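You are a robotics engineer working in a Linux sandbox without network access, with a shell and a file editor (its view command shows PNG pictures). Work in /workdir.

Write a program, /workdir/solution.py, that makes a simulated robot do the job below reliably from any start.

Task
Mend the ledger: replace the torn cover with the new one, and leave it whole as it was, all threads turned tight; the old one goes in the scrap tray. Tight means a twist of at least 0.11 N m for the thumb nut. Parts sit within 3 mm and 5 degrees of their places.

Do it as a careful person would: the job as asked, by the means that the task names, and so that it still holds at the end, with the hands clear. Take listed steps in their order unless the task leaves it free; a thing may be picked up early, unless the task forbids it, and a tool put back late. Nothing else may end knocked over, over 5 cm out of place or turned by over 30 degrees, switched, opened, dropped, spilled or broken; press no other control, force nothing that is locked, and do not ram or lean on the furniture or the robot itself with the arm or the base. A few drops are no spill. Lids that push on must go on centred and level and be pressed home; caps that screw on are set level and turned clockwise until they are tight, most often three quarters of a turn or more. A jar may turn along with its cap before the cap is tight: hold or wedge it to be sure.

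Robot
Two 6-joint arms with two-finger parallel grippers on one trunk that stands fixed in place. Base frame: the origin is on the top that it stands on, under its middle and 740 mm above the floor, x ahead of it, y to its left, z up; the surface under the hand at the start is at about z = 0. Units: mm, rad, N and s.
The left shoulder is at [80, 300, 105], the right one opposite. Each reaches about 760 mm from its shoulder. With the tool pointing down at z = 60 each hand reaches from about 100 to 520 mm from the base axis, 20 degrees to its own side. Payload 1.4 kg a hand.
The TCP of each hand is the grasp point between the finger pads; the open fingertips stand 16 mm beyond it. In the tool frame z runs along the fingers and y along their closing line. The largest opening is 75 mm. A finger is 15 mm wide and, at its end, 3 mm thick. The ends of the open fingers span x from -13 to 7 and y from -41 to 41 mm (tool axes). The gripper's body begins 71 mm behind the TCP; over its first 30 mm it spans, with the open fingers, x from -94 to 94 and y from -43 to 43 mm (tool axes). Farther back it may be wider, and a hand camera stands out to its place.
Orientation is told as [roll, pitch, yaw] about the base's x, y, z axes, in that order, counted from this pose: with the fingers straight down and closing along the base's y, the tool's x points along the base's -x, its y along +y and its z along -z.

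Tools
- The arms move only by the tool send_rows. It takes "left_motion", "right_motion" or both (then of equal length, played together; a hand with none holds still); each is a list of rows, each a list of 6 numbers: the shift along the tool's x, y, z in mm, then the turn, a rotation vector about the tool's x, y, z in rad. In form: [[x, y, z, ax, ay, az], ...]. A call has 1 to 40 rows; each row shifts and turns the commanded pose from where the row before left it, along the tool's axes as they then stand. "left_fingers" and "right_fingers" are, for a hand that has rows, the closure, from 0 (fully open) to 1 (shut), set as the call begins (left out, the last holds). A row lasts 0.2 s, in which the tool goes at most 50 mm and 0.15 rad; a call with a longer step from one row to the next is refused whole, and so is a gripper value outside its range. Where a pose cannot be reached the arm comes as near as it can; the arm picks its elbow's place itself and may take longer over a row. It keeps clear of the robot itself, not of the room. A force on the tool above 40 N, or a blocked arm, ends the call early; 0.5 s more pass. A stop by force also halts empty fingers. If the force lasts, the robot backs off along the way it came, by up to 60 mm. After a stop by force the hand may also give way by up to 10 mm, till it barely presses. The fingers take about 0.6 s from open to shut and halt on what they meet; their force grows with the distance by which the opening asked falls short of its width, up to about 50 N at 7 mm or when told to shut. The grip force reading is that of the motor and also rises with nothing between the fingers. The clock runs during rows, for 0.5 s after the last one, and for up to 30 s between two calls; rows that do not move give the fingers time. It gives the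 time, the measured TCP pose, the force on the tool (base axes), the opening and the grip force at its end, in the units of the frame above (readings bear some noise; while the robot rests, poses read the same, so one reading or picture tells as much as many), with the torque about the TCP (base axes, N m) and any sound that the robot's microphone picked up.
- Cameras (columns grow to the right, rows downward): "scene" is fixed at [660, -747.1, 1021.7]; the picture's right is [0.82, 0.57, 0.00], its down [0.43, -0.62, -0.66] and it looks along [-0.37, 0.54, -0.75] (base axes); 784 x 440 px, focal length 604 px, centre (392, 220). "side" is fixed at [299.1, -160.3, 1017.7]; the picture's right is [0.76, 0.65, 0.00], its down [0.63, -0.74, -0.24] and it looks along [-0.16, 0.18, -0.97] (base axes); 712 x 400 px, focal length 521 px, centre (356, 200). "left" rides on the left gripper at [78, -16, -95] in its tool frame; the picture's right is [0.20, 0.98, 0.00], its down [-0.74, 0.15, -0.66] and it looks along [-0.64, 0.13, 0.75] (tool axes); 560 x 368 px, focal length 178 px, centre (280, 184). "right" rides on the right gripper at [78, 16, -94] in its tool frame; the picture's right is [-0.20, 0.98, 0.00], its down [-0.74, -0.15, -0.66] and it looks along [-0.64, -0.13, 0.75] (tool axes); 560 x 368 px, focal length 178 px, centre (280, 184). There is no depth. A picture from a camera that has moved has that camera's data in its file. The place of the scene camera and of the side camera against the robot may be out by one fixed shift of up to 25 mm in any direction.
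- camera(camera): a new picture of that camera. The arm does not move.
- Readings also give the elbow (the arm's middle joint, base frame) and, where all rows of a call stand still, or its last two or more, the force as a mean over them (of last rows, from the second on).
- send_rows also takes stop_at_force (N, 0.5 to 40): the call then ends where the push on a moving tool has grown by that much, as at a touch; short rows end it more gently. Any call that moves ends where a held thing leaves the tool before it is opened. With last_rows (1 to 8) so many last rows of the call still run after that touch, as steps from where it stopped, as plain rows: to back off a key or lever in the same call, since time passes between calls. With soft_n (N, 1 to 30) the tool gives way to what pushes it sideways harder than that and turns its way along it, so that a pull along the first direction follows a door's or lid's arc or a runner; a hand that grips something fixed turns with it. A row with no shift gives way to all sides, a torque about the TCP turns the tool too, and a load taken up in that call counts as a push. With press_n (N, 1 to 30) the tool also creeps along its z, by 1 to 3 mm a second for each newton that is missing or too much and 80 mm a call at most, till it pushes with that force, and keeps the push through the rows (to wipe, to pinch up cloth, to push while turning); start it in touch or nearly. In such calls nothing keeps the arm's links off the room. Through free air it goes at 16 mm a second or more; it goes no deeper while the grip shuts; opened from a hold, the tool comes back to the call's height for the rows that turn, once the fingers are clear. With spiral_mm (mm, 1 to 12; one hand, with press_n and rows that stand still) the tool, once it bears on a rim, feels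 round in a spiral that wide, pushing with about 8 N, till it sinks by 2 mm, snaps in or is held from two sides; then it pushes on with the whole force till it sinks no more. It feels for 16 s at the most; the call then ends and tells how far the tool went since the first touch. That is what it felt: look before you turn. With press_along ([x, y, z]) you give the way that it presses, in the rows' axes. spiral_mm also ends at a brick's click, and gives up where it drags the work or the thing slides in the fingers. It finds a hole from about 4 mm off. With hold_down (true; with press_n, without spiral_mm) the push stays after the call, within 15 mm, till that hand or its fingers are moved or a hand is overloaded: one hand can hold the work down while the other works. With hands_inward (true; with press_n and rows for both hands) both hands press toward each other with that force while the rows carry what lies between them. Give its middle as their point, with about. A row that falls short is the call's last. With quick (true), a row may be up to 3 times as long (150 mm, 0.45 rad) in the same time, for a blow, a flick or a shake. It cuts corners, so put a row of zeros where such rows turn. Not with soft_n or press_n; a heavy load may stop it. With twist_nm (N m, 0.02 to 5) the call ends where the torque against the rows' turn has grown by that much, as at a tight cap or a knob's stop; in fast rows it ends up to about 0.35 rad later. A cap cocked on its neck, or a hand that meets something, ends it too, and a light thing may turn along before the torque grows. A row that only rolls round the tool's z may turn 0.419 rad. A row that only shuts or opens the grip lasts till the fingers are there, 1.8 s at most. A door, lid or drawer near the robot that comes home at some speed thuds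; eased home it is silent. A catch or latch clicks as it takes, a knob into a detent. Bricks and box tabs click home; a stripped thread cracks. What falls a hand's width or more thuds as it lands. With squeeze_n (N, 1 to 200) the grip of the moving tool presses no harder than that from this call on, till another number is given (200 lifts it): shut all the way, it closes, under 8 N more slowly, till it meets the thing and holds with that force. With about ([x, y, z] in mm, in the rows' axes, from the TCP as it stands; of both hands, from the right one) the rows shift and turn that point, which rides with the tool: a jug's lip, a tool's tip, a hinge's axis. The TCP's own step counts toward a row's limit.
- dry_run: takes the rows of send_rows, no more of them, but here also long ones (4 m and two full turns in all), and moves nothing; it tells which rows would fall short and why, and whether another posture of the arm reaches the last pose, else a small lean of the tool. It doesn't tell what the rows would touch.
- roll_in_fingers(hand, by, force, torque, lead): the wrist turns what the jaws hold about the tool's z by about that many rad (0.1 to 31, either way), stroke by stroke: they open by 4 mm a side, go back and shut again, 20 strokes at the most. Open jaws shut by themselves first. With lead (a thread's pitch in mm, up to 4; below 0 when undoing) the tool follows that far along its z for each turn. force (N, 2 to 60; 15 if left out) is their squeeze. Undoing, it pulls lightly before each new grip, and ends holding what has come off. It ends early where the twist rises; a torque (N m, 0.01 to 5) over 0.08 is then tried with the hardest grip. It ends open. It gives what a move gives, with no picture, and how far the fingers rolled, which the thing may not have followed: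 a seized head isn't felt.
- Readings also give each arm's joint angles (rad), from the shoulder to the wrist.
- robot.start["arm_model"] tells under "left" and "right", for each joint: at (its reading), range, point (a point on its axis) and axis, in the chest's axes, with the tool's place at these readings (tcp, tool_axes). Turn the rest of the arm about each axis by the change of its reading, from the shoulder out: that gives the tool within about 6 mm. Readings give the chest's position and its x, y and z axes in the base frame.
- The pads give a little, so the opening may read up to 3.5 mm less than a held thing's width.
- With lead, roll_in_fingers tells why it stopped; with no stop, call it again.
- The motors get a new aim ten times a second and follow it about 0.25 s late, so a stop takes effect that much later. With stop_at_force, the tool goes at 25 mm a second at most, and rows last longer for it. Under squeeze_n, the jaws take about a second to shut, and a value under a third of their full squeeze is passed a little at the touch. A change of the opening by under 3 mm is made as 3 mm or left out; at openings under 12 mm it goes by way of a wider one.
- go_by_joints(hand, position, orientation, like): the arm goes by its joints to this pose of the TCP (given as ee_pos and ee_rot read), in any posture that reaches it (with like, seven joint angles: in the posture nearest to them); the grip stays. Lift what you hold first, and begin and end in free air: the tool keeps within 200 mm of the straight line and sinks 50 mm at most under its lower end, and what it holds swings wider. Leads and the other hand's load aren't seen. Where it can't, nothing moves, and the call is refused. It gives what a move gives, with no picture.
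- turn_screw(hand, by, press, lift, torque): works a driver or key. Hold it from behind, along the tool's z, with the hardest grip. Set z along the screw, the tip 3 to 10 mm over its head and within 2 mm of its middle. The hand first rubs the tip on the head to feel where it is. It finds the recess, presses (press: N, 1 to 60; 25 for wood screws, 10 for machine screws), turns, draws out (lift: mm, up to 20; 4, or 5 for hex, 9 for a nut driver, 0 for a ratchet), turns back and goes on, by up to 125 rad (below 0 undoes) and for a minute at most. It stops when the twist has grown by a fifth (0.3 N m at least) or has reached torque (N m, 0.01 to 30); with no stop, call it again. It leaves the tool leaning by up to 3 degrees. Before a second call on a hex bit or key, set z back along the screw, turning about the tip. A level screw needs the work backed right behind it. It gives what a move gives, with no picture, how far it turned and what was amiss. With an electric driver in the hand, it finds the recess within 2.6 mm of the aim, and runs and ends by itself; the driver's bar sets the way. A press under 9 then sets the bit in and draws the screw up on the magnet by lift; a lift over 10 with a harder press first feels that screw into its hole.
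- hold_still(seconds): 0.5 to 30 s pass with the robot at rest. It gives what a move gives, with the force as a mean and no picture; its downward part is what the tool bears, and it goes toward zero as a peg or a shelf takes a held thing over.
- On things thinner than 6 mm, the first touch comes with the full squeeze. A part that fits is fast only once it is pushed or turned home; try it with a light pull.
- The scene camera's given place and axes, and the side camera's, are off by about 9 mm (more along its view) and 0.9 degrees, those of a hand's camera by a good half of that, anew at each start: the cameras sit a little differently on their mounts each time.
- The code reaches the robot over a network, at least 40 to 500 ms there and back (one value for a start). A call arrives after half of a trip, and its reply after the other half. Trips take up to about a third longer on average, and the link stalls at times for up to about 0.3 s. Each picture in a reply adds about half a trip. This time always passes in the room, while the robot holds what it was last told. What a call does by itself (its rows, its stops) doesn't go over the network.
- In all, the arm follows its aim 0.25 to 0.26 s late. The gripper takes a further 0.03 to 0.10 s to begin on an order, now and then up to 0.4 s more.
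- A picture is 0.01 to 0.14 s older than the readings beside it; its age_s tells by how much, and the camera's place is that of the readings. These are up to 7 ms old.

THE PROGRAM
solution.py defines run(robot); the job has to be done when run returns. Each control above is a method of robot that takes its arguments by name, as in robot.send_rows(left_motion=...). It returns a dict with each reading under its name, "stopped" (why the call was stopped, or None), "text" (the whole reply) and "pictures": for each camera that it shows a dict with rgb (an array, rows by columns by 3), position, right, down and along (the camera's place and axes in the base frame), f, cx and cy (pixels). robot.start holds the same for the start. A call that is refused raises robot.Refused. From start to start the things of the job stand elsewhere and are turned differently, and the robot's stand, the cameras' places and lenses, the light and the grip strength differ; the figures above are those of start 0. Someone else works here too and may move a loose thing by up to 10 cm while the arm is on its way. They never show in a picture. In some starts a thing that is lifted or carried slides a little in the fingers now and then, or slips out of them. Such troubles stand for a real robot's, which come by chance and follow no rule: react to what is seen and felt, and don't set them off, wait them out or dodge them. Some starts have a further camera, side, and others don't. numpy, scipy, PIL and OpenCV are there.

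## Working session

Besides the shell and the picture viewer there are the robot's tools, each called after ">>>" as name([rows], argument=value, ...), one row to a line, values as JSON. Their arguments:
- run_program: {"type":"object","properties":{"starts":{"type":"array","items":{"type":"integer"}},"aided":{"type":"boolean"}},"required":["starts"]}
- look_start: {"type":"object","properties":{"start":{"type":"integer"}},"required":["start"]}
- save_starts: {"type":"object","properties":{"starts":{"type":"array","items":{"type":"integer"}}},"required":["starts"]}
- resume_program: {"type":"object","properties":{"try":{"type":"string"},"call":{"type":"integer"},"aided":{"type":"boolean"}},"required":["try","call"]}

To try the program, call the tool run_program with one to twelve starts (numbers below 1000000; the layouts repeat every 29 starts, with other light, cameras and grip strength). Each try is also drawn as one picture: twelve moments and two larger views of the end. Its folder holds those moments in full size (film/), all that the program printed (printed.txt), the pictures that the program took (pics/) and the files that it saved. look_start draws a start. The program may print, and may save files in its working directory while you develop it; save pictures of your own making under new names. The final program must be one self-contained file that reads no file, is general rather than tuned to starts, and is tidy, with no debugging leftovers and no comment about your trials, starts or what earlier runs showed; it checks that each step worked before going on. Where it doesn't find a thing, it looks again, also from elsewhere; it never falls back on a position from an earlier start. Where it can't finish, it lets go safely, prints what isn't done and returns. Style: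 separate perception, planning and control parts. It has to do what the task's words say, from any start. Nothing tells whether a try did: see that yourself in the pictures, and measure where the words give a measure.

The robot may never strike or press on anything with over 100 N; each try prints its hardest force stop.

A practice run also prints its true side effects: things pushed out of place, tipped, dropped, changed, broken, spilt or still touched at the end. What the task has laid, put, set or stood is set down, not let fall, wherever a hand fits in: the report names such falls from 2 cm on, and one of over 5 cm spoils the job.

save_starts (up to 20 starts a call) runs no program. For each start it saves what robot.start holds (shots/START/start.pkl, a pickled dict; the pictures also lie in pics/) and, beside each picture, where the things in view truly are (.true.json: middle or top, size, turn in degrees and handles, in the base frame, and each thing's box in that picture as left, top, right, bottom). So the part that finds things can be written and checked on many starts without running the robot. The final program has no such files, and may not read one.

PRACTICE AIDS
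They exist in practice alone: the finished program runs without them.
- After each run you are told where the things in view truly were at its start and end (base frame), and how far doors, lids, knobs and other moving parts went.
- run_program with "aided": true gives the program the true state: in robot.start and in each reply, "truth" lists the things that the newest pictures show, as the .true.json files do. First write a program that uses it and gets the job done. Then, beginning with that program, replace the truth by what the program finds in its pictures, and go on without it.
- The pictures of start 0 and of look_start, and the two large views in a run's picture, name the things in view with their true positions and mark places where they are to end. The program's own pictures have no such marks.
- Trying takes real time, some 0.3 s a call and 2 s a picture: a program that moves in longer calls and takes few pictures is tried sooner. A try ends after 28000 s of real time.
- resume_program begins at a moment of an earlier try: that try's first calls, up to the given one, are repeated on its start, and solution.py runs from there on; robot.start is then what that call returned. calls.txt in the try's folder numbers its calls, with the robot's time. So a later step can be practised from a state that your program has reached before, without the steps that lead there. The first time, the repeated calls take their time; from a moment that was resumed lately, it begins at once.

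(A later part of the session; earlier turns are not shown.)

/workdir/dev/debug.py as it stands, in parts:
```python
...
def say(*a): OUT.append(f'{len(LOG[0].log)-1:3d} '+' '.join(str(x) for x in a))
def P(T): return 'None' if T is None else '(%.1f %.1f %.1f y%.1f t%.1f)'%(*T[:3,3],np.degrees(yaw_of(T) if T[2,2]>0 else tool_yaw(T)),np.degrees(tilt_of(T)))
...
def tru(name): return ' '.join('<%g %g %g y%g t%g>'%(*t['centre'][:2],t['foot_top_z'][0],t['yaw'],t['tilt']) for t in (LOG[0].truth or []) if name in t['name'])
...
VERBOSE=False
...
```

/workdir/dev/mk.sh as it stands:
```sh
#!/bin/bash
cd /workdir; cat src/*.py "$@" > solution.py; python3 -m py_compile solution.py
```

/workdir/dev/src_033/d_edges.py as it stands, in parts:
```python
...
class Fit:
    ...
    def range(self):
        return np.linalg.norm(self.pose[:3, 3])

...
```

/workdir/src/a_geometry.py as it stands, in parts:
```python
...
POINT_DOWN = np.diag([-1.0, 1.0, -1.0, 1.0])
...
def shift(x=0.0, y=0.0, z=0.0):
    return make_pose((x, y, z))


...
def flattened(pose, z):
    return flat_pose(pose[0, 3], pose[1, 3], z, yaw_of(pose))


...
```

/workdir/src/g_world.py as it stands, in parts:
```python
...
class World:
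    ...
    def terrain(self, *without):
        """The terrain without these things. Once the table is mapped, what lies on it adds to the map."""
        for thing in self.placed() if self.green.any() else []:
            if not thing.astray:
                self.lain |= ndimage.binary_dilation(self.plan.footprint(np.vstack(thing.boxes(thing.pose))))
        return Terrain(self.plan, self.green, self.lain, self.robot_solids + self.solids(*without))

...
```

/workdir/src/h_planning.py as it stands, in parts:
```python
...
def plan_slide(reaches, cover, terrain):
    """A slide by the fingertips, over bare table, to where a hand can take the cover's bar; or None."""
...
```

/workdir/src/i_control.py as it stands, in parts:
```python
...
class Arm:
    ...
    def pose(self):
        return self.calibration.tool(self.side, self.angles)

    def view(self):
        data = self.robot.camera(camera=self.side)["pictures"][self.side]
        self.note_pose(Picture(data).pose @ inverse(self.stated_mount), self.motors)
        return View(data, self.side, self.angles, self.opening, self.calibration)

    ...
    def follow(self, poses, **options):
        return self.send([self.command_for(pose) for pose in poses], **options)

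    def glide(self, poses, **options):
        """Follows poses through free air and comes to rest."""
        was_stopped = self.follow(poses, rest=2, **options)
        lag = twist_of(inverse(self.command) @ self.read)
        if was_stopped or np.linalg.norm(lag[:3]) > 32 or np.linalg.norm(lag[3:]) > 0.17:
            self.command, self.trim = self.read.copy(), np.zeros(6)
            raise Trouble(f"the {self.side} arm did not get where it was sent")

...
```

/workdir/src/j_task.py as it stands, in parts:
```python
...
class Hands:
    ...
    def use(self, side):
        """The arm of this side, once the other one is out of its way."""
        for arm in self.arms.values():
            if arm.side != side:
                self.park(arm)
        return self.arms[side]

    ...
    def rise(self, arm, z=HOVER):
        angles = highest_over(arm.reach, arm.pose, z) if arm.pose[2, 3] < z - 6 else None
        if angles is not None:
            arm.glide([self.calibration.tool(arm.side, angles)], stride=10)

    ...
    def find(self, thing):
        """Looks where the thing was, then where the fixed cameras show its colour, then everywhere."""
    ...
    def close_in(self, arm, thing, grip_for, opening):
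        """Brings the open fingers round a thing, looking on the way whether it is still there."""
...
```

>>> resume_program(try="037_start56", call=188, aided=true)

```text
start 56: the program ran to its end; ended at 684 s after 56 calls; force stops 0; side effects: none; picture: runs/038_start56/film.png
truly, at the start (base frame, mm): post-bound ledger middle [198.0, -104.0, 23.0], turned 118.0 degrees; new cover middle [253.0, -378.0, 6.0], turned 93.0 degrees; thumb nut middle [227.0, -10.0, 46.0], turned 118.0 degrees; thumb nut middle [103.0, -76.0, 46.0], turned 118.0 degrees; torn cover middle [198.0, -104.0, 33.0], turned 118.0 degrees; scrap top [305.0, 195.0, 4.0], turned 90.0 degrees; scrap tray middle [305.0, 195.0, 14.0], turned 90.0 degrees; pocket volume middle [305.0, -534.0, 62.0], turned 90.0 degrees; pocket volume middle [305.0, -588.0, 62.0], turned 90.0 degrees; sorting stand middle [305.0, -615.0, 19.0], turned 90.0 degrees; pocket volume middle [305.0, -642.0, 62.0], turned -90.0 degrees; pocket volume middle [305.0, -696.0, 62.0], turned 90.0 degrees
truly, at the end (base frame, mm): post-bound ledger middle [198.0, -102.0, 23.0], turned 118.0 degrees; new cover middle [198.0, -102.0, 33.0], turned 118.0 degrees; thumb nut middle [326.0, 28.0, 7.0], turned 143.0 degrees; thumb nut middle [107.0, 11.0, 7.0], turned 130.0 degrees; torn cover middle [303.0, 191.0, 10.0], turned 90.0 degrees; scrap top [305.0, 195.0, 4.0], turned 90.0 degrees; pocket volume middle [305.0, -534.0, 62.0], turned 90.0 degrees; scrap tray middle [305.0, 195.0, 14.0], turned 90.0 degrees; pocket volume middle [305.0, -588.0, 62.0], turned 90.0 degrees; sorting stand middle [305.0, -615.0, 19.0], turned 90.0 degrees; pocket volume middle [305.0, -642.0, 62.0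], turned -90.0 degrees; pocket volume middle [305.0, -696.0, 62.0], turned 90.0 degrees
the new cover did not slide as it should
Not done: the thumb nuts are not both tight on the new cover
calls 57 sim 684 real 72 troubles 1
```

```bash
cd /workdir; head -40 $(ls -d runs/*_start56 | tail -1)/trace.txt | cut -c1-220
```

```text
  0 == find t=0 new cover
  1   send r {} (247.2 -339.2 134.8 y-11.3 t0.1) lag [-0.0 0.9 0.3 | -0.2 -0.5 -0.8] F [-1.41  0.51 -1.09] M [-0.02  0.01  0.03] w 46.0 
  2 sight r new cover True  (220.5 -333.7 0.0 y93.5 t0.0) 196/1.00 <236 -330 0 y95 t0>
  2 slide right (245.5 -333.7 0.0 y93.5 t0.0) (15.0 0.0 19.0 y-103.8 t0.0)
  2 == slide_cover t=573 new cover
  2 == close_in t=573 right new cover
  3   send r {'opening': 46.0} (216.7 -321.0 82.4 y-10.1 t0.7) lag [-1.1 -2.2 -0.5 | -0.2 -0.1 -0.3] F [ 2.12 -0.88  0.88] M [ 0.02  0.03 -0.01] w 46.0 
  4   send r {} (220.6 -320.4 46.1 y-10.0 t0.2) lag [-2.6 -0.8 -1.0 | -0.2 -0.2 -0.4] F [-0.21 -0.25  0.89] M [-0.02  0.    0.02] w 46.0 
  5 sight r new cover True  (219.0 -334.1 0.0 y93.5 t0.0) 174/1.00 <236 -330 0 y95 t0>
  6   send r {} (219.6 -319.9 28.5 y-10.0 t0.2) lag [-3.0 0.1 -2.3 | -0.2 -0.2 -0.3] F [-0.06 -0.57  0.76] M [-0.02  0.03 -0.02] w 46.0 
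  7 sight r new cover True  (218.3 -334.0 0.0 y93.5 t0.0) 138/1.00 <236 -330 0 y95 t0>
  8   send r {} (216.0 -318.5 22.3 y-10.6 t0.3) lag [-3.4 0.4 -2.0 | -0.3 -0.3 -0.1] F [ 0.6 -0.7  0.9] M [ 0.   -0.02  0.  ] w 46.0 
  9   send r {} (216.0 -318.4 21.9 y-10.5 t0.3) lag [-3.0 0.8 -1.3 | -0.4 -0.3 -0.0] F [0.4 0.6 0.7] M [ 0.   -0.01 -0.02] w 46.0 
 10   send r {} (216.0 -318.7 21.9 y-10.2 t0.2) lag [-2.8 0.1 -0.7 | -0.5 -0.3 0.1] F [-0.3  0.5 -0.4] M [ 0.01  0.04 -0.03] w 46.0 
 11   send r {} (214.9 -318.9 21.9 y-10.3 t0.6) lag [-1.3 0.5 0.2 | -0.3 0.0 -0.0] F [-0.7  0.4 -0.6] M [-0.01  0.01  0.06] w 46.0 
 11   settled [2.4 -0.4 0.6 | 0.2 0.6 -0.0]
 12   send r {} (216.6 -319.2 20.6 y-10.3 t0.4) lag [-3.4 0.5 -2.1 | -0.3 -0.3 -0.1] F [-0.1  0.3  0.7] M [-0.02  0.03  0.01] w 46.0 
 13   send r {} (220.5 -318.5 18.6 y-9.9 t5.4) lag [20.6 -4.0 -8.0 | 0.5 5.0 -0.3] F [-3.5 -1.4  6.9] M [ 0.19 -0.06  0.07] w 45.8 
 14   send r {} (217.1 -318.7 80.3 y-9.7 t6.3) lag [-1.3 0.1 1.3 | -0.3 0.0 -0.2] F [-0.47 -0.11 -1.06] M [ 0.   -0.03  0.01] w 46.0 
 15 sight r new cover True  (219.6 -334.1 0.0 y93.5 t0.0) 149/0.76 201/1.00 120/0.61 102/0.68 51/0.35 <236 -330 0 y95 t0>
 15 !! trouble the new cover did not slide as it should
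 15 == clear_hands t=595
 16   send r {'opening': 46.0} (217.1 -318.8 80.4 y-9.7 t6.3) lag [-1.4 0.1 1.2 | -0.3 0.0 -0.2] F [-0.48  0.01 -0.79] M [ 0.01 -0.05  0.01] w 46.0 
 16 STEP fit_new_cover at call 204
 16 == find t=598 new cover
 17   send r {} (248.2 -338.4 134.8 y-11.8 t0.3) lag [-1.0 1.7 0.6 | -0.1 -0.2 -0.2] F [-1.61  0.79 -1.33] M [ 0.01 -0.04 -0.06] w 46.0 
 18 sight r new cover True  (219.4 -334.1 0.0 y93.4 t0.0) 194/1.00 <236 -330 0 y95 t0>
 18 == fit_new_cover t=600
 18 == find t=600 ledger
 19   send r {} (202.0 -85.4 134.5 y56.0 t0.6) lag [2.6 0.8 0.6 | 0.4 -0.2 0.4] F [-0.89 -1.26 -0.42] M [-0.01  0.    0.  ] w 46.0 
 20 sight r ledger True  (186.4 -106.4 0.0 y116.5 t0.0) 94/1.00 <198 -102 0 y118 t0>
 20 == bring_cover t=605 new cover
 20 plan ('right', '-90', '(186.4 -106.4 27.0 y116.5 t0.0)', True) 0.1s
 20 == close_in t=605 right new cover
 21   send r {'opening': 46.0} (213.2 -265.6 81.1 y4.4 t0.8) lag [-1.4 -0.3 1.3 | 0.0 -0.1 -0.8] F [1.39 0.79 0.75] M [ 0.   -0.02  0.02] w 46.0 
 22   send r {} (215.7 -265.8 48.1 y4.0 t0.1) lag [-1.9 -0.8 -2.4 | -0.1 -0.1 -0.4] F [0.07 0.3  0.53] M [-0.05 -0.02  0.  ] w 46.0 
 23 sight r new cover True  (218.1 -335.4 0.0 y93.4 t0.0) 187/0.98 <236 -330 0 y95 t0>
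 24   send r {} (214.9 -266.0 29.1 y3.9 t0.2) lag [-2.3 0.1 -2.4 | -0.1 -0.5 -0.4] F [-0.62  0.74  1.05] M [-0.04  0.02  0.02] w 46.0 
 25 sight r new cover True  (217.9 -335.4 0.0 y93.3 t0.0) 165/0.99 <236 -330 0 y95 t0>
 26   send r {} (212.9 -266.8 21.9 y3.4 t0.2) lag [-2.7 -0.2 -1.4 | -0.0 -0.5 -0.4] F [ 1.   0.7 -0.5] M [ 0.01 -0.02  0.03] w 46.0 
```

```bash
cd /workdir; cat > dev/res.py <<'E'
RESUME=('037_start56',188)
def hook(job):
    global VERBOSE
    w=job.world;job.find(w.new);c=w.new
    for depth,way in((3,(1,0,0)),(6,(0,-1,0)),(2,(0,1,0)),(5,(-.5,0,0))):
        m=plan_slide(job.reaches,c,w.terrain(c));arm=job.use(m.side)
        job.close_in(arm,c,lambda:c.pose@m.grip,46);c.landmark=None
        start=c.pose@m.grip;say('depth',depth,way)
        arm.follow([shift(z=-depth)@start],stride=2,rest=2);say(P(arm.pose),arm.force)
        for k in range(1,7):
            arm.follow([shift(*np.multiply(way,8*k))@shift(z=-depth)@start],stride=3,rest=2);arm.view();say(k,P(arm.pose),arm.force,tru('new cover'))
        arm.glide([shift(z=25)@flattened(arm.pose@POINT_DOWN,19)@POINT_DOWN],stride=5)
        job.rise(arm);job.find(c)
    raise Enough
HOOK[0]=hook
E
dev/mk.sh dev/debug.py dev/res.py
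```

```text
(no output)
```

>>> resume_program(try="037_start56", call=188, aided=true)

```text
start 56: the program ran to its end; ended at 727 s after 110 calls; force stops 0; side effects: none; picture: runs/039_start56/film.png
truly, at the start (base frame, mm): post-bound ledger middle [198.0, -104.0, 23.0], turned 118.0 degrees; new cover middle [253.0, -378.0, 6.0], turned 93.0 degrees; thumb nut middle [227.0, -10.0, 46.0], turned 118.0 degrees; thumb nut middle [103.0, -76.0, 46.0], turned 118.0 degrees; torn cover middle [198.0, -104.0, 33.0], turned 118.0 degrees; scrap top [305.0, 195.0, 4.0], turned 90.0 degrees; scrap tray middle [305.0, 195.0, 14.0], turned 90.0 degrees; pocket volume middle [305.0, -534.0, 62.0], turned 90.0 degrees; pocket volume middle [305.0, -588.0, 62.0], turned 90.0 degrees; sorting stand middle [305.0, -615.0, 19.0], turned 90.0 degrees; pocket volume middle [305.0, -642.0, 62.0], turned -90.0 degrees; pocket volume middle [305.0, -696.0, 62.0], turned 90.0 degrees
truly, at the end (base frame, mm): post-bound ledger middle [198.0, -102.0, 23.0], turned 118.0 degrees; new cover middle [251.0, -326.0, 6.0], turned 95.0 degrees; thumb nut middle [326.0, 28.0, 7.0], turned 143.0 degrees; thumb nut middle [107.0, 11.0, 7.0], turned 130.0 degrees; torn cover middle [303.0, 191.0, 10.0], turned 90.0 degrees; scrap top [305.0, 195.0, 4.0], turned 90.0 degrees; pocket volume middle [305.0, -534.0, 62.0], turned 90.0 degrees; scrap tray middle [305.0, 195.0, 14.0], turned 90.0 degrees; pocket volume middle [305.0, -588.0, 62.0], turned 90.0 degrees; sorting stand middle [305.0, -615.0, 19.0], turned 90.0 degrees; pocket volume middle [305.0, -642.0, 62.0], turned -90.0 degrees; pocket volume middle [305.0, -696.0, 62.0], turned 90.0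 degrees
Not done: the new cover is not on the ledger; the thumb nuts are not both tight on the new cover
calls 111 sim 727 real 96 troubles 0
```

```bash
cd /workdir; grep -vE "==|send|settled|sight" $(ls -d runs/*_start56 | tail -1)/trace.txt | cut -c1-220
```

```text
  9 depth 3 (1, 0, 0)
 10 (216.7 -318.8 18.8 y-10.6 t0.1) [0.82 0.02 4.94]
 12 1 (218.0 -318.8 18.4 y-10.6 t1.3) [-2.83 -0.82  4.73] <236 -330 0 y95 t0>
 14 2 (218.9 -318.5 18.7 y-10.5 t2.9) [-3.51 -0.82  5.32] <236 -330 0 y95 t0>
 16 3 (223.4 -318.3 18.9 y-10.3 t3.6) [-3.36 -0.54  3.24] <238 -330 0 y95 t0>
 18 4 (232.4 -318.5 18.6 y-10.2 t3.6) [-3.72 -0.12  3.44] <246 -330 0 y95 t0>
 20 5 (240.8 -318.3 18.6 y-10.2 t3.6) [-3.43 -0.37  3.74] <252 -329 0 y95 t0>
 22 6 (251.8 -318.2 18.8 y-10.3 t3.1) [-2.71  0.03  2.5 ] <257 -329 0 y94 t0>
 37 depth 6 (0, -1, 0)
 38 (237.9 -319.2 17.8 y-9.3 t0.1) [-0.24 -0.55  5.97]
 40 1 (238.4 -321.9 17.9 y-9.4 t0.8) [-1.07  2.89  5.12] <257 -329 0 y94 t0>
 42 2 (237.8 -327.4 18.6 y-9.5 t1.5) [-0.74  2.01  3.36] <257 -333 0 y94 t0>
 44 3 (237.5 -335.1 18.2 y-9.5 t1.8) [-0.99  2.85  3.28] <256 -339 0 y94 t0>
 46 4 (237.5 -343.7 18.1 y-9.2 t1.2) [-0.6   2.41  3.06] <256 -344 0 y94 t0>
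 48 5 (237.2 -351.6 18.2 y-9.2 t1.4) [-1.2   2.51  3.93] <256 -348 0 y94 t0>
 50 6 (238.2 -363.6 17.8 y-9.3 t0.8) [-1.05  0.67  0.94] <256 -353 0 y94 t0>
 64 depth 2 (0, 1, 0)
 65 (234.1 -344.2 18.5 y-16.4 t0.3) [0.08 0.3  0.62]
 67 1 (234.6 -339.5 18.8 y-16.4 t0.7) [ 0.98 -1.44  1.54] <256 -353 0 y94 t0>
 69 2 (234.9 -331.8 18.8 y-16.3 t0.6) [ 1.19 -0.92  1.63] <256 -352 0 y94 t0>
 71 3 (235.1 -325.0 19.3 y-16.3 t1.0) [ 1.41 -1.83  2.05] <256 -349 0 y94 t0>
 73 4 (235.7 -319.1 19.3 y-16.2 t1.6) [ 0.73 -3.22  5.31] <256 -344 0 y94 t0>
 75 5 (235.7 -311.9 19.3 y-16.1 t1.7) [ 0.51 -1.93  3.64] <256 -336 0 y95 t0>
 77 6 (235.6 -303.2 19.5 y-16.2 t1.7) [ 1.39 -1.84  2.5 ] <255 -328 0 y95 t0>
 91 depth 5 (-0.5, 0, 0)
 92 (234.6 -317.7 18.4 y-8.9 t0.0) [0.43 0.24 4.43]
 94 1 (234.7 -317.7 18.4 y-8.9 t0.5) [ 1.6  -0.07  4.12] <254 -326 0 y95 t0>
 96 2 (234.0 -317.6 18.6 y-8.9 t1.3) [ 2.58 -0.08  4.31] <254 -326 0 y95 t0>
 98 3 (233.1 -317.8 18.8 y-9.0 t1.9) [2.77 0.01 4.1 ] <254 -326 0 y95 t0>
100 4 (232.1 -318.0 19.0 y-9.1 t2.4) [2.87 0.26 3.25] <254 -326 0 y95 t0>
102 5 (228.5 -318.3 18.7 y-9.3 t2.5) [2.62 0.34 2.84] <252 -326 0 y95 t0>
104 6 (225.6 -318.3 18.8 y-9.2 t3.0) [3.35 0.52 4.77] <251 -326 0 y95 t0>
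```

```bash
cd /workdir && ls && wc -l src/*.py && cat dev/res.py && cat dev/mk.sh
```

```text
__pycache__
dev
pics
runs
shots
solution.py
src
start0
view
    99 src/a_geometry.py
    87 src/b_kinematics.py
   253 src/c_things.py
   220 src/d_edges.py
   124 src/e_search.py
   127 src/f_calibration.py
   252 src/g_world.py
   401 src/h_planning.py
   313 src/i_control.py
   527 src/j_task.py
  2403 total
RESUME=('037_start56',188)
def hook(job):
    global VERBOSE
    w=job.world;job.find(w.new);c=w.new
    for depth,way in((3,(1,0,0)),(6,(0,-1,0)),(2,(0,1,0)),(5,(-.5,0,0))):
        m=plan_slide(job.reaches,c,w.terrain(c));arm=job.use(m.side)
        job.close_in(arm,c,lambda:c.pose@m.grip,46);c.landmark=None
        start=c.pose@m.grip;say('depth',depth,way)
        arm.follow([shift(z=-depth)@start],stride=2,rest=2);say(P(arm.pose),arm.force)
        for k in range(1,7):
            arm.follow([shift(*np.multiply(way,8*k))@shift(z=-depth)@start],stride=3,rest=2);arm.view();say(k,P(arm.pose),arm.force,tru('new cover'))
        arm.glide([shift(z=25)@flattened(arm.pose@POINT_DOWN,19)@POINT_DOWN],stride=5)
        job.rise(arm);job.find(c)
    raise Enough
HOOK[0]=hook
#!/bin/bash
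cd /workdir; cat src/*.py "$@" > solution.py; python3 -m py_compile solution.py
```

```bash
cd /workdir && cat src/j_task.py
```

```text
# =====================================================================================
# The job
# =====================================================================================

class Hands:
    """The two arms with their cameras: going somewhere, finding a thing, carrying it."""

    def __init__(self, robot):
        self.robot = robot
        chains = {side: Chain(robot.start, side) for side in ("left", "right")}
        self.calibration = Calibration(robot.start, chains)
        self.world = World(self.calibration)
        self.arms = {side: Arm(robot, side, self.world) for side in chains}
        self.reaches = [arm.reach for arm in self.arms.values()]
        self.is_surveyed = False
        self.practised = set()

    def survey(self):
        """Maps the table, finds the big things, and learns from them where the hands truly are."""
        world, views = self.world, []
        for side in self.arms:
            fingers = fit_outline(fingers_outline(side), Picture(self.robot.start["pictures"][side]),
                                  inverse(self.calibration.mount(side)), (4.5, 2.7, 4.5) + (0.005,) * 3)
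            if fingers.share > 0.6:
                self.calibration.add(side, None, fingers)
        for arm in self.arms.values():
            for pose in survey_poses(arm.reach):
                self.travel(arm, pose)
                views.append(arm.view())
                for cover in (world.torn, world.new):
                    world.sight(views[-1], cover)
            self.park(arm)
        for view in views:
            world.note_table(view)
            if view.side == "left" or world.tray.pose is None:
                world.sight(view, world.tray)
        for thing in (world.torn, world.new, world.tray):
            if thing.pose is None:
                self.find(thing)
        self.is_surveyed = True

    def use(self, side):
        """The arm of this side, once the other one is out of its way."""
        for arm in self.arms.values():
            if arm.side != side:
                self.park(arm)
        return self.arms[side]

    def park(self, arm):
        if not arm.is_parked:
            self.travel(arm, arm.reach.home)
            arm.is_parked = True

    def rise(self, arm, z=HOVER):
        angles = highest_over(arm.reach, arm.pose, z) if arm.pose[2, 3] < z - 6 else None
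        if angles is not None:
            arm.glide([self.calibration.tool(arm.side, angles)], stride=10)

    def travel(self, arm, goal, opening=None):
        self.rise(arm)
        if arm.was_stopped and arm.pose[2, 3] > 65:
            arm.reset_command()
        poses = route(arm.reach, arm.angles, goal, self.world.terrain(), max(arm.opening, opening or 0))
        if poses is None:
            raise Trouble(f"the {arm.side} hand has no clear way to {goal[:3, 3].round()}")
        arm.trim = np.zeros(6)
        arm.glide(poses, stride=35, opening=opening)

    def look(self, arm, thing):
        view = arm.view()
        is_seen = self.world.sight(view, thing)
        self.world.note_table(view)
        return is_seen

    def inspect(self, thing, point, sides=None, views=1):
        """Goes to look at a place till the thing has been seen so many times."""
        seen = 0
        nearest = min(self.reaches, key=lambda reach: np.linalg.norm(reach.chain.foot - point))
        for side in sides or [nearest.side]:
            arm = self.use(side)
            for tries, pose in enumerate(viewing_poses(arm.reach, point, self.world.terrain())):
                try:
                    self.travel(arm, pose)
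                except Trouble:
                    continue
                seen += self.look(arm, thing)
                if seen >= views or tries - seen >= 1:
                    break
        return seen > 0

    def find(self, thing):
        """Looks where the thing was, then where the fixed cameras show its colour, then everywhere."""
        if thing.pose is not None and self.inspect(thing, thing.pose[:3, 3]):
            return
        for arm in self.arms.values():
            self.park(arm)
        for camera in self.robot.start["pictures"].keys() & {"scene", "side"}:
            picture = Picture(self.robot.camera(camera=camera)["pictures"][camera])
            for place in rough_places(picture, thing, thing.level, count=3):
                if self.world.terrain().is_open(place[:3, 3]) and self.inspect(thing, place[:3, 3]):
                    return
        for side in self.arms:
            arm = self.use(side)
            for pose in survey_poses(arm.reach):
                self.travel(arm, pose)
                if self.look(arm, thing):
                    self.inspect(thing, thing.pose[:3, 3])
                    return
        raise Trouble(f"the {thing.name} is nowhere to be seen")

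    def practise(self, side, cover):
        """Before an arm first touches anything, it looks at a cover from several sides."""
        if side not in self.practised:
            if not self.inspect(cover, apply(cover.pose, (30, 0, 0)), [side], views=5):
                self.find(cover)
            self.practised.add(side)

    def close_in(self, arm, thing, grip_for, opening):
        """Brings the open fingers round a thing, looking on the way whether it is still there."""
        def check(leeway):
            aim, view = grip_for(), arm.view()
            is_there = self.world.sight(view, thing) or self.world.is_hidden(view, thing)
            if not is_there or distance(aim, grip_for()) > leeway:
                raise Trouble(f"the {thing.name} is not where it was")
            return distance(aim, grip_for())

        self.travel(arm, hover_over(arm.reach, grip_for()), opening)
        if arm.pose[2, 3] > grip_for()[2, 3] + 34:
            arm.glide([shift(z=26) @ grip_for()], stride=12)
        if check(25) > 3:
            arm.glide([shift(z=22) @ grip_for()], stride=10)
        arm.glide([shift(z=7) @ grip_for()], stride=6)
        if not thing.is_on_side:        # the hand's shadow now hides a lying nut's bright band
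            check(4)
        arm.settle(shift(z=3.5) @ grip_for(), 1.0, 4)
        arm.follow([grip_for()], stride=2, rest=1)
        if arm.pose[2, 3] > grip_for()[2, 3] + 2:
            arm.feel(shift(z=-2) @ grip_for(), 4)

    def pick(self, arm, thing, grip_for, opening, squeeze):
        self.close_in(arm, thing, grip_for, opening)
        if not arm.shut(squeeze):
            raise Trouble(f"the fingers did not close on the {thing.name}")
        if thing in self.world.nuts and not thing.is_on_side:
            thing.pose = flat_pose(*thing.pose[:3, 3], tool_yaw(arm.pose))
        hold = inverse(arm.pose) @ thing.pose
        if thing in self.world.nuts:
            hold[1, 3] = 0
        elif not thing.astray:
            thing.refuge = thing.pose @ shift(-26 if thing.on_ledger else 0)
        arm.take(thing, hold)

    def carry(self, arm, goal):
        """Lifts the held thing and takes it low over the table to above the goal."""
        def path():
            for least_ease in (Reach.STRICT, Reach.LENIENT, 2 * Reach.LENIENT):
                poses = carry_path(arm.reach, arm.held, arm.hold, start, goal, terrain, least_ease)
                if poses is not None:
                    return poses
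            raise Trouble(f"there is no way to carry the {arm.held.name}")

        start, terrain = arm.pose @ arm.hold, self.world.terrain()
        start = flattened(start, start[2, 3])
        arm.trim = np.zeros(6)
        arm.glide([shift(z=3) @ path()[0]], stride=4)
        arm.check_hold()
        poses = path()
        arm.settle(poses[0], 2.5, 2)
        arm.glide(poses, stride=20)
        return arm.check_hold()

    def approach(self, arm, target, place_for):
        """Carries the held thing to a place by its target, and finds the target anew from there."""
        for _ in range(3):
            before = target.pose
            if not self.world.sight(self.carry(arm, place_for()), target, arm.held not in self.world.nuts):
                break
            if distance(before, target.pose) < 20:
                return
        raise Trouble(f"the {target.name} is not where it was")

    def set_down(self, arm, goal, opening):
        """Lowers the held thing till it bears on what is at the goal's height, and leaves it there."""
        tool = goal @ inverse(arm.hold)
        if arm.pose[2, 3] > tool[2, 3] + 16 and arm.feel(shift(z=8) @ tool, 9, stride=5):
            raise Trouble(f"something is in the way of the {arm.held.name}")
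        arm.settle(shift(z=6) @ tool, 2.0, 3)
        for _ in range(2):
            arm.feel(shift(z=-5) @ tool, 4)
            if arm.pose[2, 3] < tool[2, 3] + 2:
                break
        thing = arm.let_go()
        thing.level = goal[2, 3]
        thing.pose = flattened(thing.pose, thing.level)
        arm.open(opening)
        self.rise(arm)
        if not self.look(arm, thing):
            thing.astray = True
            raise Trouble(f"the {thing.name} does not lie as it was put")

    def put_aside(self, arm, taker=None):
        """Puts a held cover back, or a held nut where the taker's hand can get it or roll it over."""
        def suits(pose):
            if thing.is_upright:
                return next(nut_grips((taker or arm).reach, pose, terrain, 0.12), None) is not None
            return any(plan_tipping(reach, pose, thing.is_on_side, terrain, 5) for reach in self.reaches)

        world, thing, terrain = self.world, arm.held, self.world.terrain()
        goal = thing.refuge
        if thing in world.nuts:
            goal = nut_rest(arm.reach, thing, arm.hold, arm.pose @ arm.hold, terrain,
                            world.new.pose[:2, 3], suits)
        if goal is None:
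            raise Trouble(f"there is no room for the {thing.name}")
        self.carry(arm, goal)
        self.set_down(arm, goal, 42)

    def clear_hands(self):
        """Leaves both hands empty, open and lifted; what one holds is first set down."""
        for arm in self.arms.values():
            if arm.held is not None:
                try:
                    self.put_aside(arm)
                except Trouble as trouble:
                    print(trouble)
            if arm.held is not None:
                arm.feel(shift(z=-(arm.pose @ arm.hold)[2, 3] - 4) @ arm.pose, 6)
                arm.let_go(astray=True)
            if not arm.is_parked:
                arm.open(max(42, arm.opening))
                self.rise(arm)
        for thing in self.world.placed():
            if thing.astray:
                self.world.note_fall(thing)


class Job(Hands):
    """Mending the ledger. Each step starts from what is known now, so it can be tried again."""

    def __init__(self, robot):
        super().__init__(robot)
        self.tight, self.crossed = set(), set()     # posts
        self.false_starts = Counter()
        self.is_checked = False

    def turner_at(self, post):
        sweep = plan_sweep(self.reaches, self.world.cover, post, self.world.terrain())
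        if sweep is None:
            raise Trouble("no hand has room to turn the nut")
        if sweep.side not in self.practised:
            self.practise(sweep.side, self.world.cover)
            return self.turner_at(post)
        return NutTurner(self.use(sweep.side), post, sweep)

    def reach_round_nut(self, post):
        """Puts the open fingers round the nut on this post."""
        turner = self.turner_at(post)
        self.close_in(turner.arm, self.world.cover, lambda: turner.grip(turner.sweep.view), NUT_OPENING)
        turner.arm.trim = np.zeros(6)
        if turner.look() is None and not turner.arm.shut(turner.SQUEEZE):
            nut = self.world.nuts[post]
            nut.pose, nut.astray = shift(*self.world.post_place(post)), True
            self.world.note_nut(post, None)
            raise Trouble("the nut is not on its post")
        return turner

    def take_nut_off(self, post):
        turner = self.reach_round_nut(post)
        turner.undo()
        self.crossed.discard(post)
        self.put_aside(turner.arm)

    def pick_nut(self, nut, arms):
        """Picks a loose nut up with the first of these arms that can; gives that arm."""
        terrain, hand = self.world.terrain(nut), hand_points(NUT_OPENING)
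        grounds, eases = (terrain, terrain.tight()), (0.05, Reach.LENIENT)
        for ground, least_ease, arm in itertools.product(grounds, eases, arms):
            grips = nut_grips(arm.reach, nut.pose, ground, least_ease, nut.is_on_side)
            for grip in sorted(grips, key=lambda grip: -min(terrain.clearance(apply(grip, hand)), 8)):
                if can_get_to(arm.reach, grip, self.world.terrain()):
                    self.practise(arm.side, self.world.new)
                    if ground is not terrain:
                        self.inspect(nut, nut.pose[:3, 3], [arm.side])
                    self.pick(self.use(arm.side), nut, lambda: down_pose(
                        nut.pose[:3, 3] + (0, 0, NUT_GRIP), tool_yaw(grip)), NUT_OPENING, 30)
                    return arm
        raise Trouble("no hand can take the thumb nut")

    def recover_nut(self, post):
        """Takes a nut that has fallen to a good place on the table, and turns it the right way up."""
        world, nut = self.world, self.world.nuts[post]
        if nut.is_upright and np.linalg.norm(nut.pose[:2, 3] - world.post_place(post)[:2]) < 6:
            nut.pose, nut.astray = None, False
            return world.note_nut(post, NUT_FREE)
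        for arm in [] if nut.astray else self.arms.values():
            tipping = plan_tipping(arm.reach, nut.pose, nut.is_on_side, world.terrain(nut).tight(), 2)
            if tipping is not None:
                self.practise(arm.side, world.new)
                return self.tip_nut(self.use(arm.side), nut, *tipping)
        self.put_aside(self.pick_nut(nut, self.arms.values()))

    def tip_nut(self, arm, nut, yaw, first_pitch, last_pitch):
        """Turns a nut in the fingers' tips till it falls onto its side, or from there onto its hole."""
        def grip(height, pitch):
            return pitched_grip(nut.pose[:3, 3] + (0, 0, height), yaw, pitch)

        way = yaw if last_pitch > first_pitch else yaw + np.pi
        middle = NUT_RADIUS if nut.is_on_side else NUT_HEIGHT / 2
        self.close_in(arm, nut, lambda: grip(middle, first_pitch), NUT_OPENING)
        if nut.is_on_side and heading(way) @ nut.pose[:3, 0] < 0:
            raise Trouble("the thumb nut has its hole on the other side")
        nut.astray = True
        if not arm.shut(20):
            raise Trouble("the fingers did not close on the thumb nut")
        arm.glide([grip(20, pitch) for pitch in np.linspace(first_pitch, last_pitch, 10)], stride=5)
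        arm.settle(grip(NUT_RADIUS + 3.5, last_pitch), 1.2, 4)
        arm.feel(grip(NUT_RADIUS - 1, last_pitch), 3)
        arm.open(30)
        arm.trim = np.zeros(6)
        arm.glide([grip(45, pitch) for pitch in np.linspace(last_pitch, 0, 6)], stride=8, opening=NUT_OPENING)
        nut.pose, nut.astray = flat_pose(*nut.pose[:3, 3], way) @ shift(5), False
        dress_nut(nut, not nut.is_on_side)
        self.rise(arm)
        if not self.look(arm, nut):
            nut.astray = True
            raise Trouble("the thumb nut did not fall as it should")

    def slide_cover(self, cover):
        """Presses the fingertips on a cover whose bar no hand can take, and slides it into the open."""
        move = plan_slide(self.reaches, cover, self.world.terrain(cover))
        if move is None:
            raise Trouble(f"no hand can bring the {cover.name} to its place")
        self.practise(move.side, cover)
        arm = self.use(move.side)
        self.close_in(arm, cover, lambda: cover.pose @ move.grip, BAR_OPENING)
        start, cover.landmark = cover.pose, None
        arm.follow([shift(z=-8) @ blend(start, move.goal, share) @ move.grip for share in (0, 0.5, 1)],
                   stride=4, rest=1)
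        cover.pose = move.goal
        self.rise(arm)
        if not self.look(arm, cover) or distance(cover.pose, start) < 8:
            raise Trouble(f"the {cover.name} did not slide as it should")

    def bring_cover(self, cover, goals):
        """Picks the cover up with a hand that can take it to one of the goals; gives that arm and move.

        If need be, it is first slid out of a corner, or set down within this hand's reach.
        """
        for _ in range(6):
            move = plan_cover_move(self.reaches, cover, goals, self.world.terrain(cover))
            if move is None:
                self.slide_cover(cover)
                continue
            if move.side not in self.practised:
                self.practise(move.side, cover)
                continue
            arm = self.use(move.side)
            self.pick(arm, cover, lambda: cover.pose @ move.grip, BAR_OPENING, 45)
            dress_cover(cover)
            if move.is_last:
                return arm, move
            self.carry(arm, move.goal)
            self.set_down(arm, move.goal, 40)
        raise Trouble(f"the {cover.name} gets no nearer to its place")

    def scrap_torn_cover(self):
        world = self.world

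        def goals():
            return [world.tray.pose @ flat_pose(0, 0, TRAY_FLOOR, turn) @ shift(x=-4) for turn in (0, np.pi)]

        def goal():
            return min(goals(), key=lambda goal: abs(wrap(yaw_of(goal) - yaw_of(move.goal))))

        self.find(world.tray)
        arm, move = self.bring_cover(world.torn, goals())
        self.approach(arm, world.tray, lambda: peek_pose(arm.held, goal(), move.grip, world.terrain()))
        arm.glide([flattened(goal(), TRAY_HEIGHT + CLEARANCE) @ inverse(arm.hold)], stride=12)
        self.set_down(arm, goal(), 36)
        if not world.is_scrapped():
            raise Trouble("the torn cover does not lie in the tray")

    def fit_new_cover(self):
        world, cover = self.world, self.world.new

        def goal():
            return flattened(world.ledger.pose, PAGES_HEIGHT)

        self.find(world.ledger)
        arm, move = self.bring_cover(cover, [goal()])
        for _ in range(3):
            self.approach(arm, world.ledger, lambda: peek_pose(arm.held, goal(), move.grip, world.terrain()))
            if self.seat_cover(arm):
                break
        else:
            raise Trouble("the new cover does not go onto the posts")
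        arm.let_go().pose = goal()
        world.note_on_ledger(cover)
        arm.open(40)
        self.rise(arm)
        if not (self.look(arm, cover) or self.inspect(cover, cover.pose[:3, 3], [arm.side])):
            dress_cover(cover)
            cover.astray = True
            raise Trouble("the new cover does not lie flat on the pages")

    def seat_cover(self, arm):
        """Lowers the held cover and rubs it home over the posts; tells whether it got there."""
        def tool_at(z, x=0.0, y=0.0, turn=0.0):
            return (flattened(self.world.ledger.pose, z) @ flat_pose(BAR_MIDDLE + x, y, 0, turn)
                    @ shift(-BAR_MIDDLE) @ inverse(hold))

        hold = arm.hold
        arm.glide([tool_at(POST_HEIGHT + 10), tool_at(POST_HEIGHT + 6)], stride=8)
        arm.check_hold()
        hold, centre = arm.hold, np.zeros(3)
        arm.settle(tool_at(POST_HEIGHT + 3), 0.5, 8)
        arm.follow([tool_at(POST_HEIGHT - 10)], stride=1.5, rest=1)
        for count in range(12):
            cover = inverse(self.world.ledger.pose) @ arm.pose @ arm.hold
            holes = apply(cover, POSTS)
            if holes[:, 2].max() > POST_HEIGHT - 2.5:
                if count >= 5:
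                    break
                centre -= 0.7 * np.r_[(holes - POSTS).mean(0)[:2], yaw_of(cover)]
            is_home = holes[:, 2].max() < PAGES_HEIGHT + 2.5
            strokes = centre + rubbing_strokes(count) * (0.4 if is_home else 1.0)
            arm.follow([tool_at(holes[:, 2].mean() - 11, *stroke) for stroke in strokes], stride=2.8, rest=1)
            if is_home:
                return True
            arm.check_hold()
        return False

    def put_nut_on(self, post):
        world, turner = self.world, self.turner_at(post)
        arm, yaw = turner.arm, turner.sweep.view
        arms = sorted(self.arms.values(), key=lambda other: other is not arm)
        picker = self.pick_nut(world.nuts[post], arms)
        if picker is not arm:
            return self.put_aside(picker, taker=arm)
        self.approach(arm, world.new, lambda: flat_pose(*world.post_place(post)[:2], POST_HEIGHT + 16, yaw))
        if not turner.start_thread(self.false_starts[post]):
            self.false_starts[post] += 1
            raise Trouble("the nut does not take on its thread")
        self.tighten_nut(post, turner)

    def tighten_nut(self, post, turner=None):
        turner = turner or self.reach_round_nut(post)
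        is_seated = turner.tighten()
        (self.tight if is_seated else self.crossed).add(post)
        self.rise(turner.arm)
        if not is_seated:
            raise Trouble("the nut has jammed above its seat")

    def check_work(self):
        for thing in (self.world.tray, self.world.torn, self.world.new):
            self.find(thing)
        self.is_checked = self.world.is_scrapped()

    def next_step(self):
        """The step that is due, its arguments and the things that it relies on; None at the end."""
        world = self.world
        if not self.is_surveyed:
            return self.survey, (), []
        for post, nut in enumerate(world.nuts):
            if nut.astray or not nut.is_upright:
                return self.recover_nut, (post,), [nut]
        for post, height in enumerate(world.nut_heights):
            if height is not None and (world.torn.on_ledger or post in self.crossed):
                return self.take_nut_off, (post,), [world.cover]
        if not world.is_scrapped():
            return self.scrap_torn_cover, (), [world.torn]
        if not world.new.on_ledger:
            return self.fit_new_cover, (), [world.new]
        for post, height in enumerate(world.nut_heights):
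            if height is None:
                return self.put_nut_on, (post,), [world.new, world.nuts[post]]
            if post not in self.tight:
                return self.tighten_nut, (post,), [world.new]
        return None if self.is_checked else (self.check_work, (), [])

    def left_undone(self):
        world = self.world
        parts = (("the torn cover is not in the scrap tray", world.is_scrapped()),
                 ("the new cover is not on the ledger", world.new.on_ledger),
                 ("the thumb nuts are not both tight on the new cover", len(self.tight) == len(POSTS)))
        return [part for part, is_done in parts if not is_done]

    def mend(self):
        """Does step after step. After a trouble it clears the hands and finds the things anew."""
        attempts, is_in_doubt = Counter(), False
        while max(attempts.values(), default=0) < 9:
            name = "clear_hands"
            try:
                if is_in_doubt:
                    self.clear_hands()
                if self.next_step() is None:
                    break
                step, arguments, things = self.next_step()
                name = step.__name__, arguments
                for thing in things if is_in_doubt else []:
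                    self.find(thing)
                is_in_doubt = False
                step(*arguments)
            except Trouble as trouble:
                print(trouble)
                is_in_doubt = True
            attempts[name] += 1

    def finish(self):
        try:
            self.clear_hands()
            for arm in self.arms.values():
                self.park(arm)
        except Trouble as trouble:
            print(trouble)
        undone = self.left_undone()
        print("Not done: " + "; ".join(undone) if undone else "The ledger is mended.")


def run(robot):
    job = Job(robot)
    try:
        job.mend()
    finally:
        job.finish()
```

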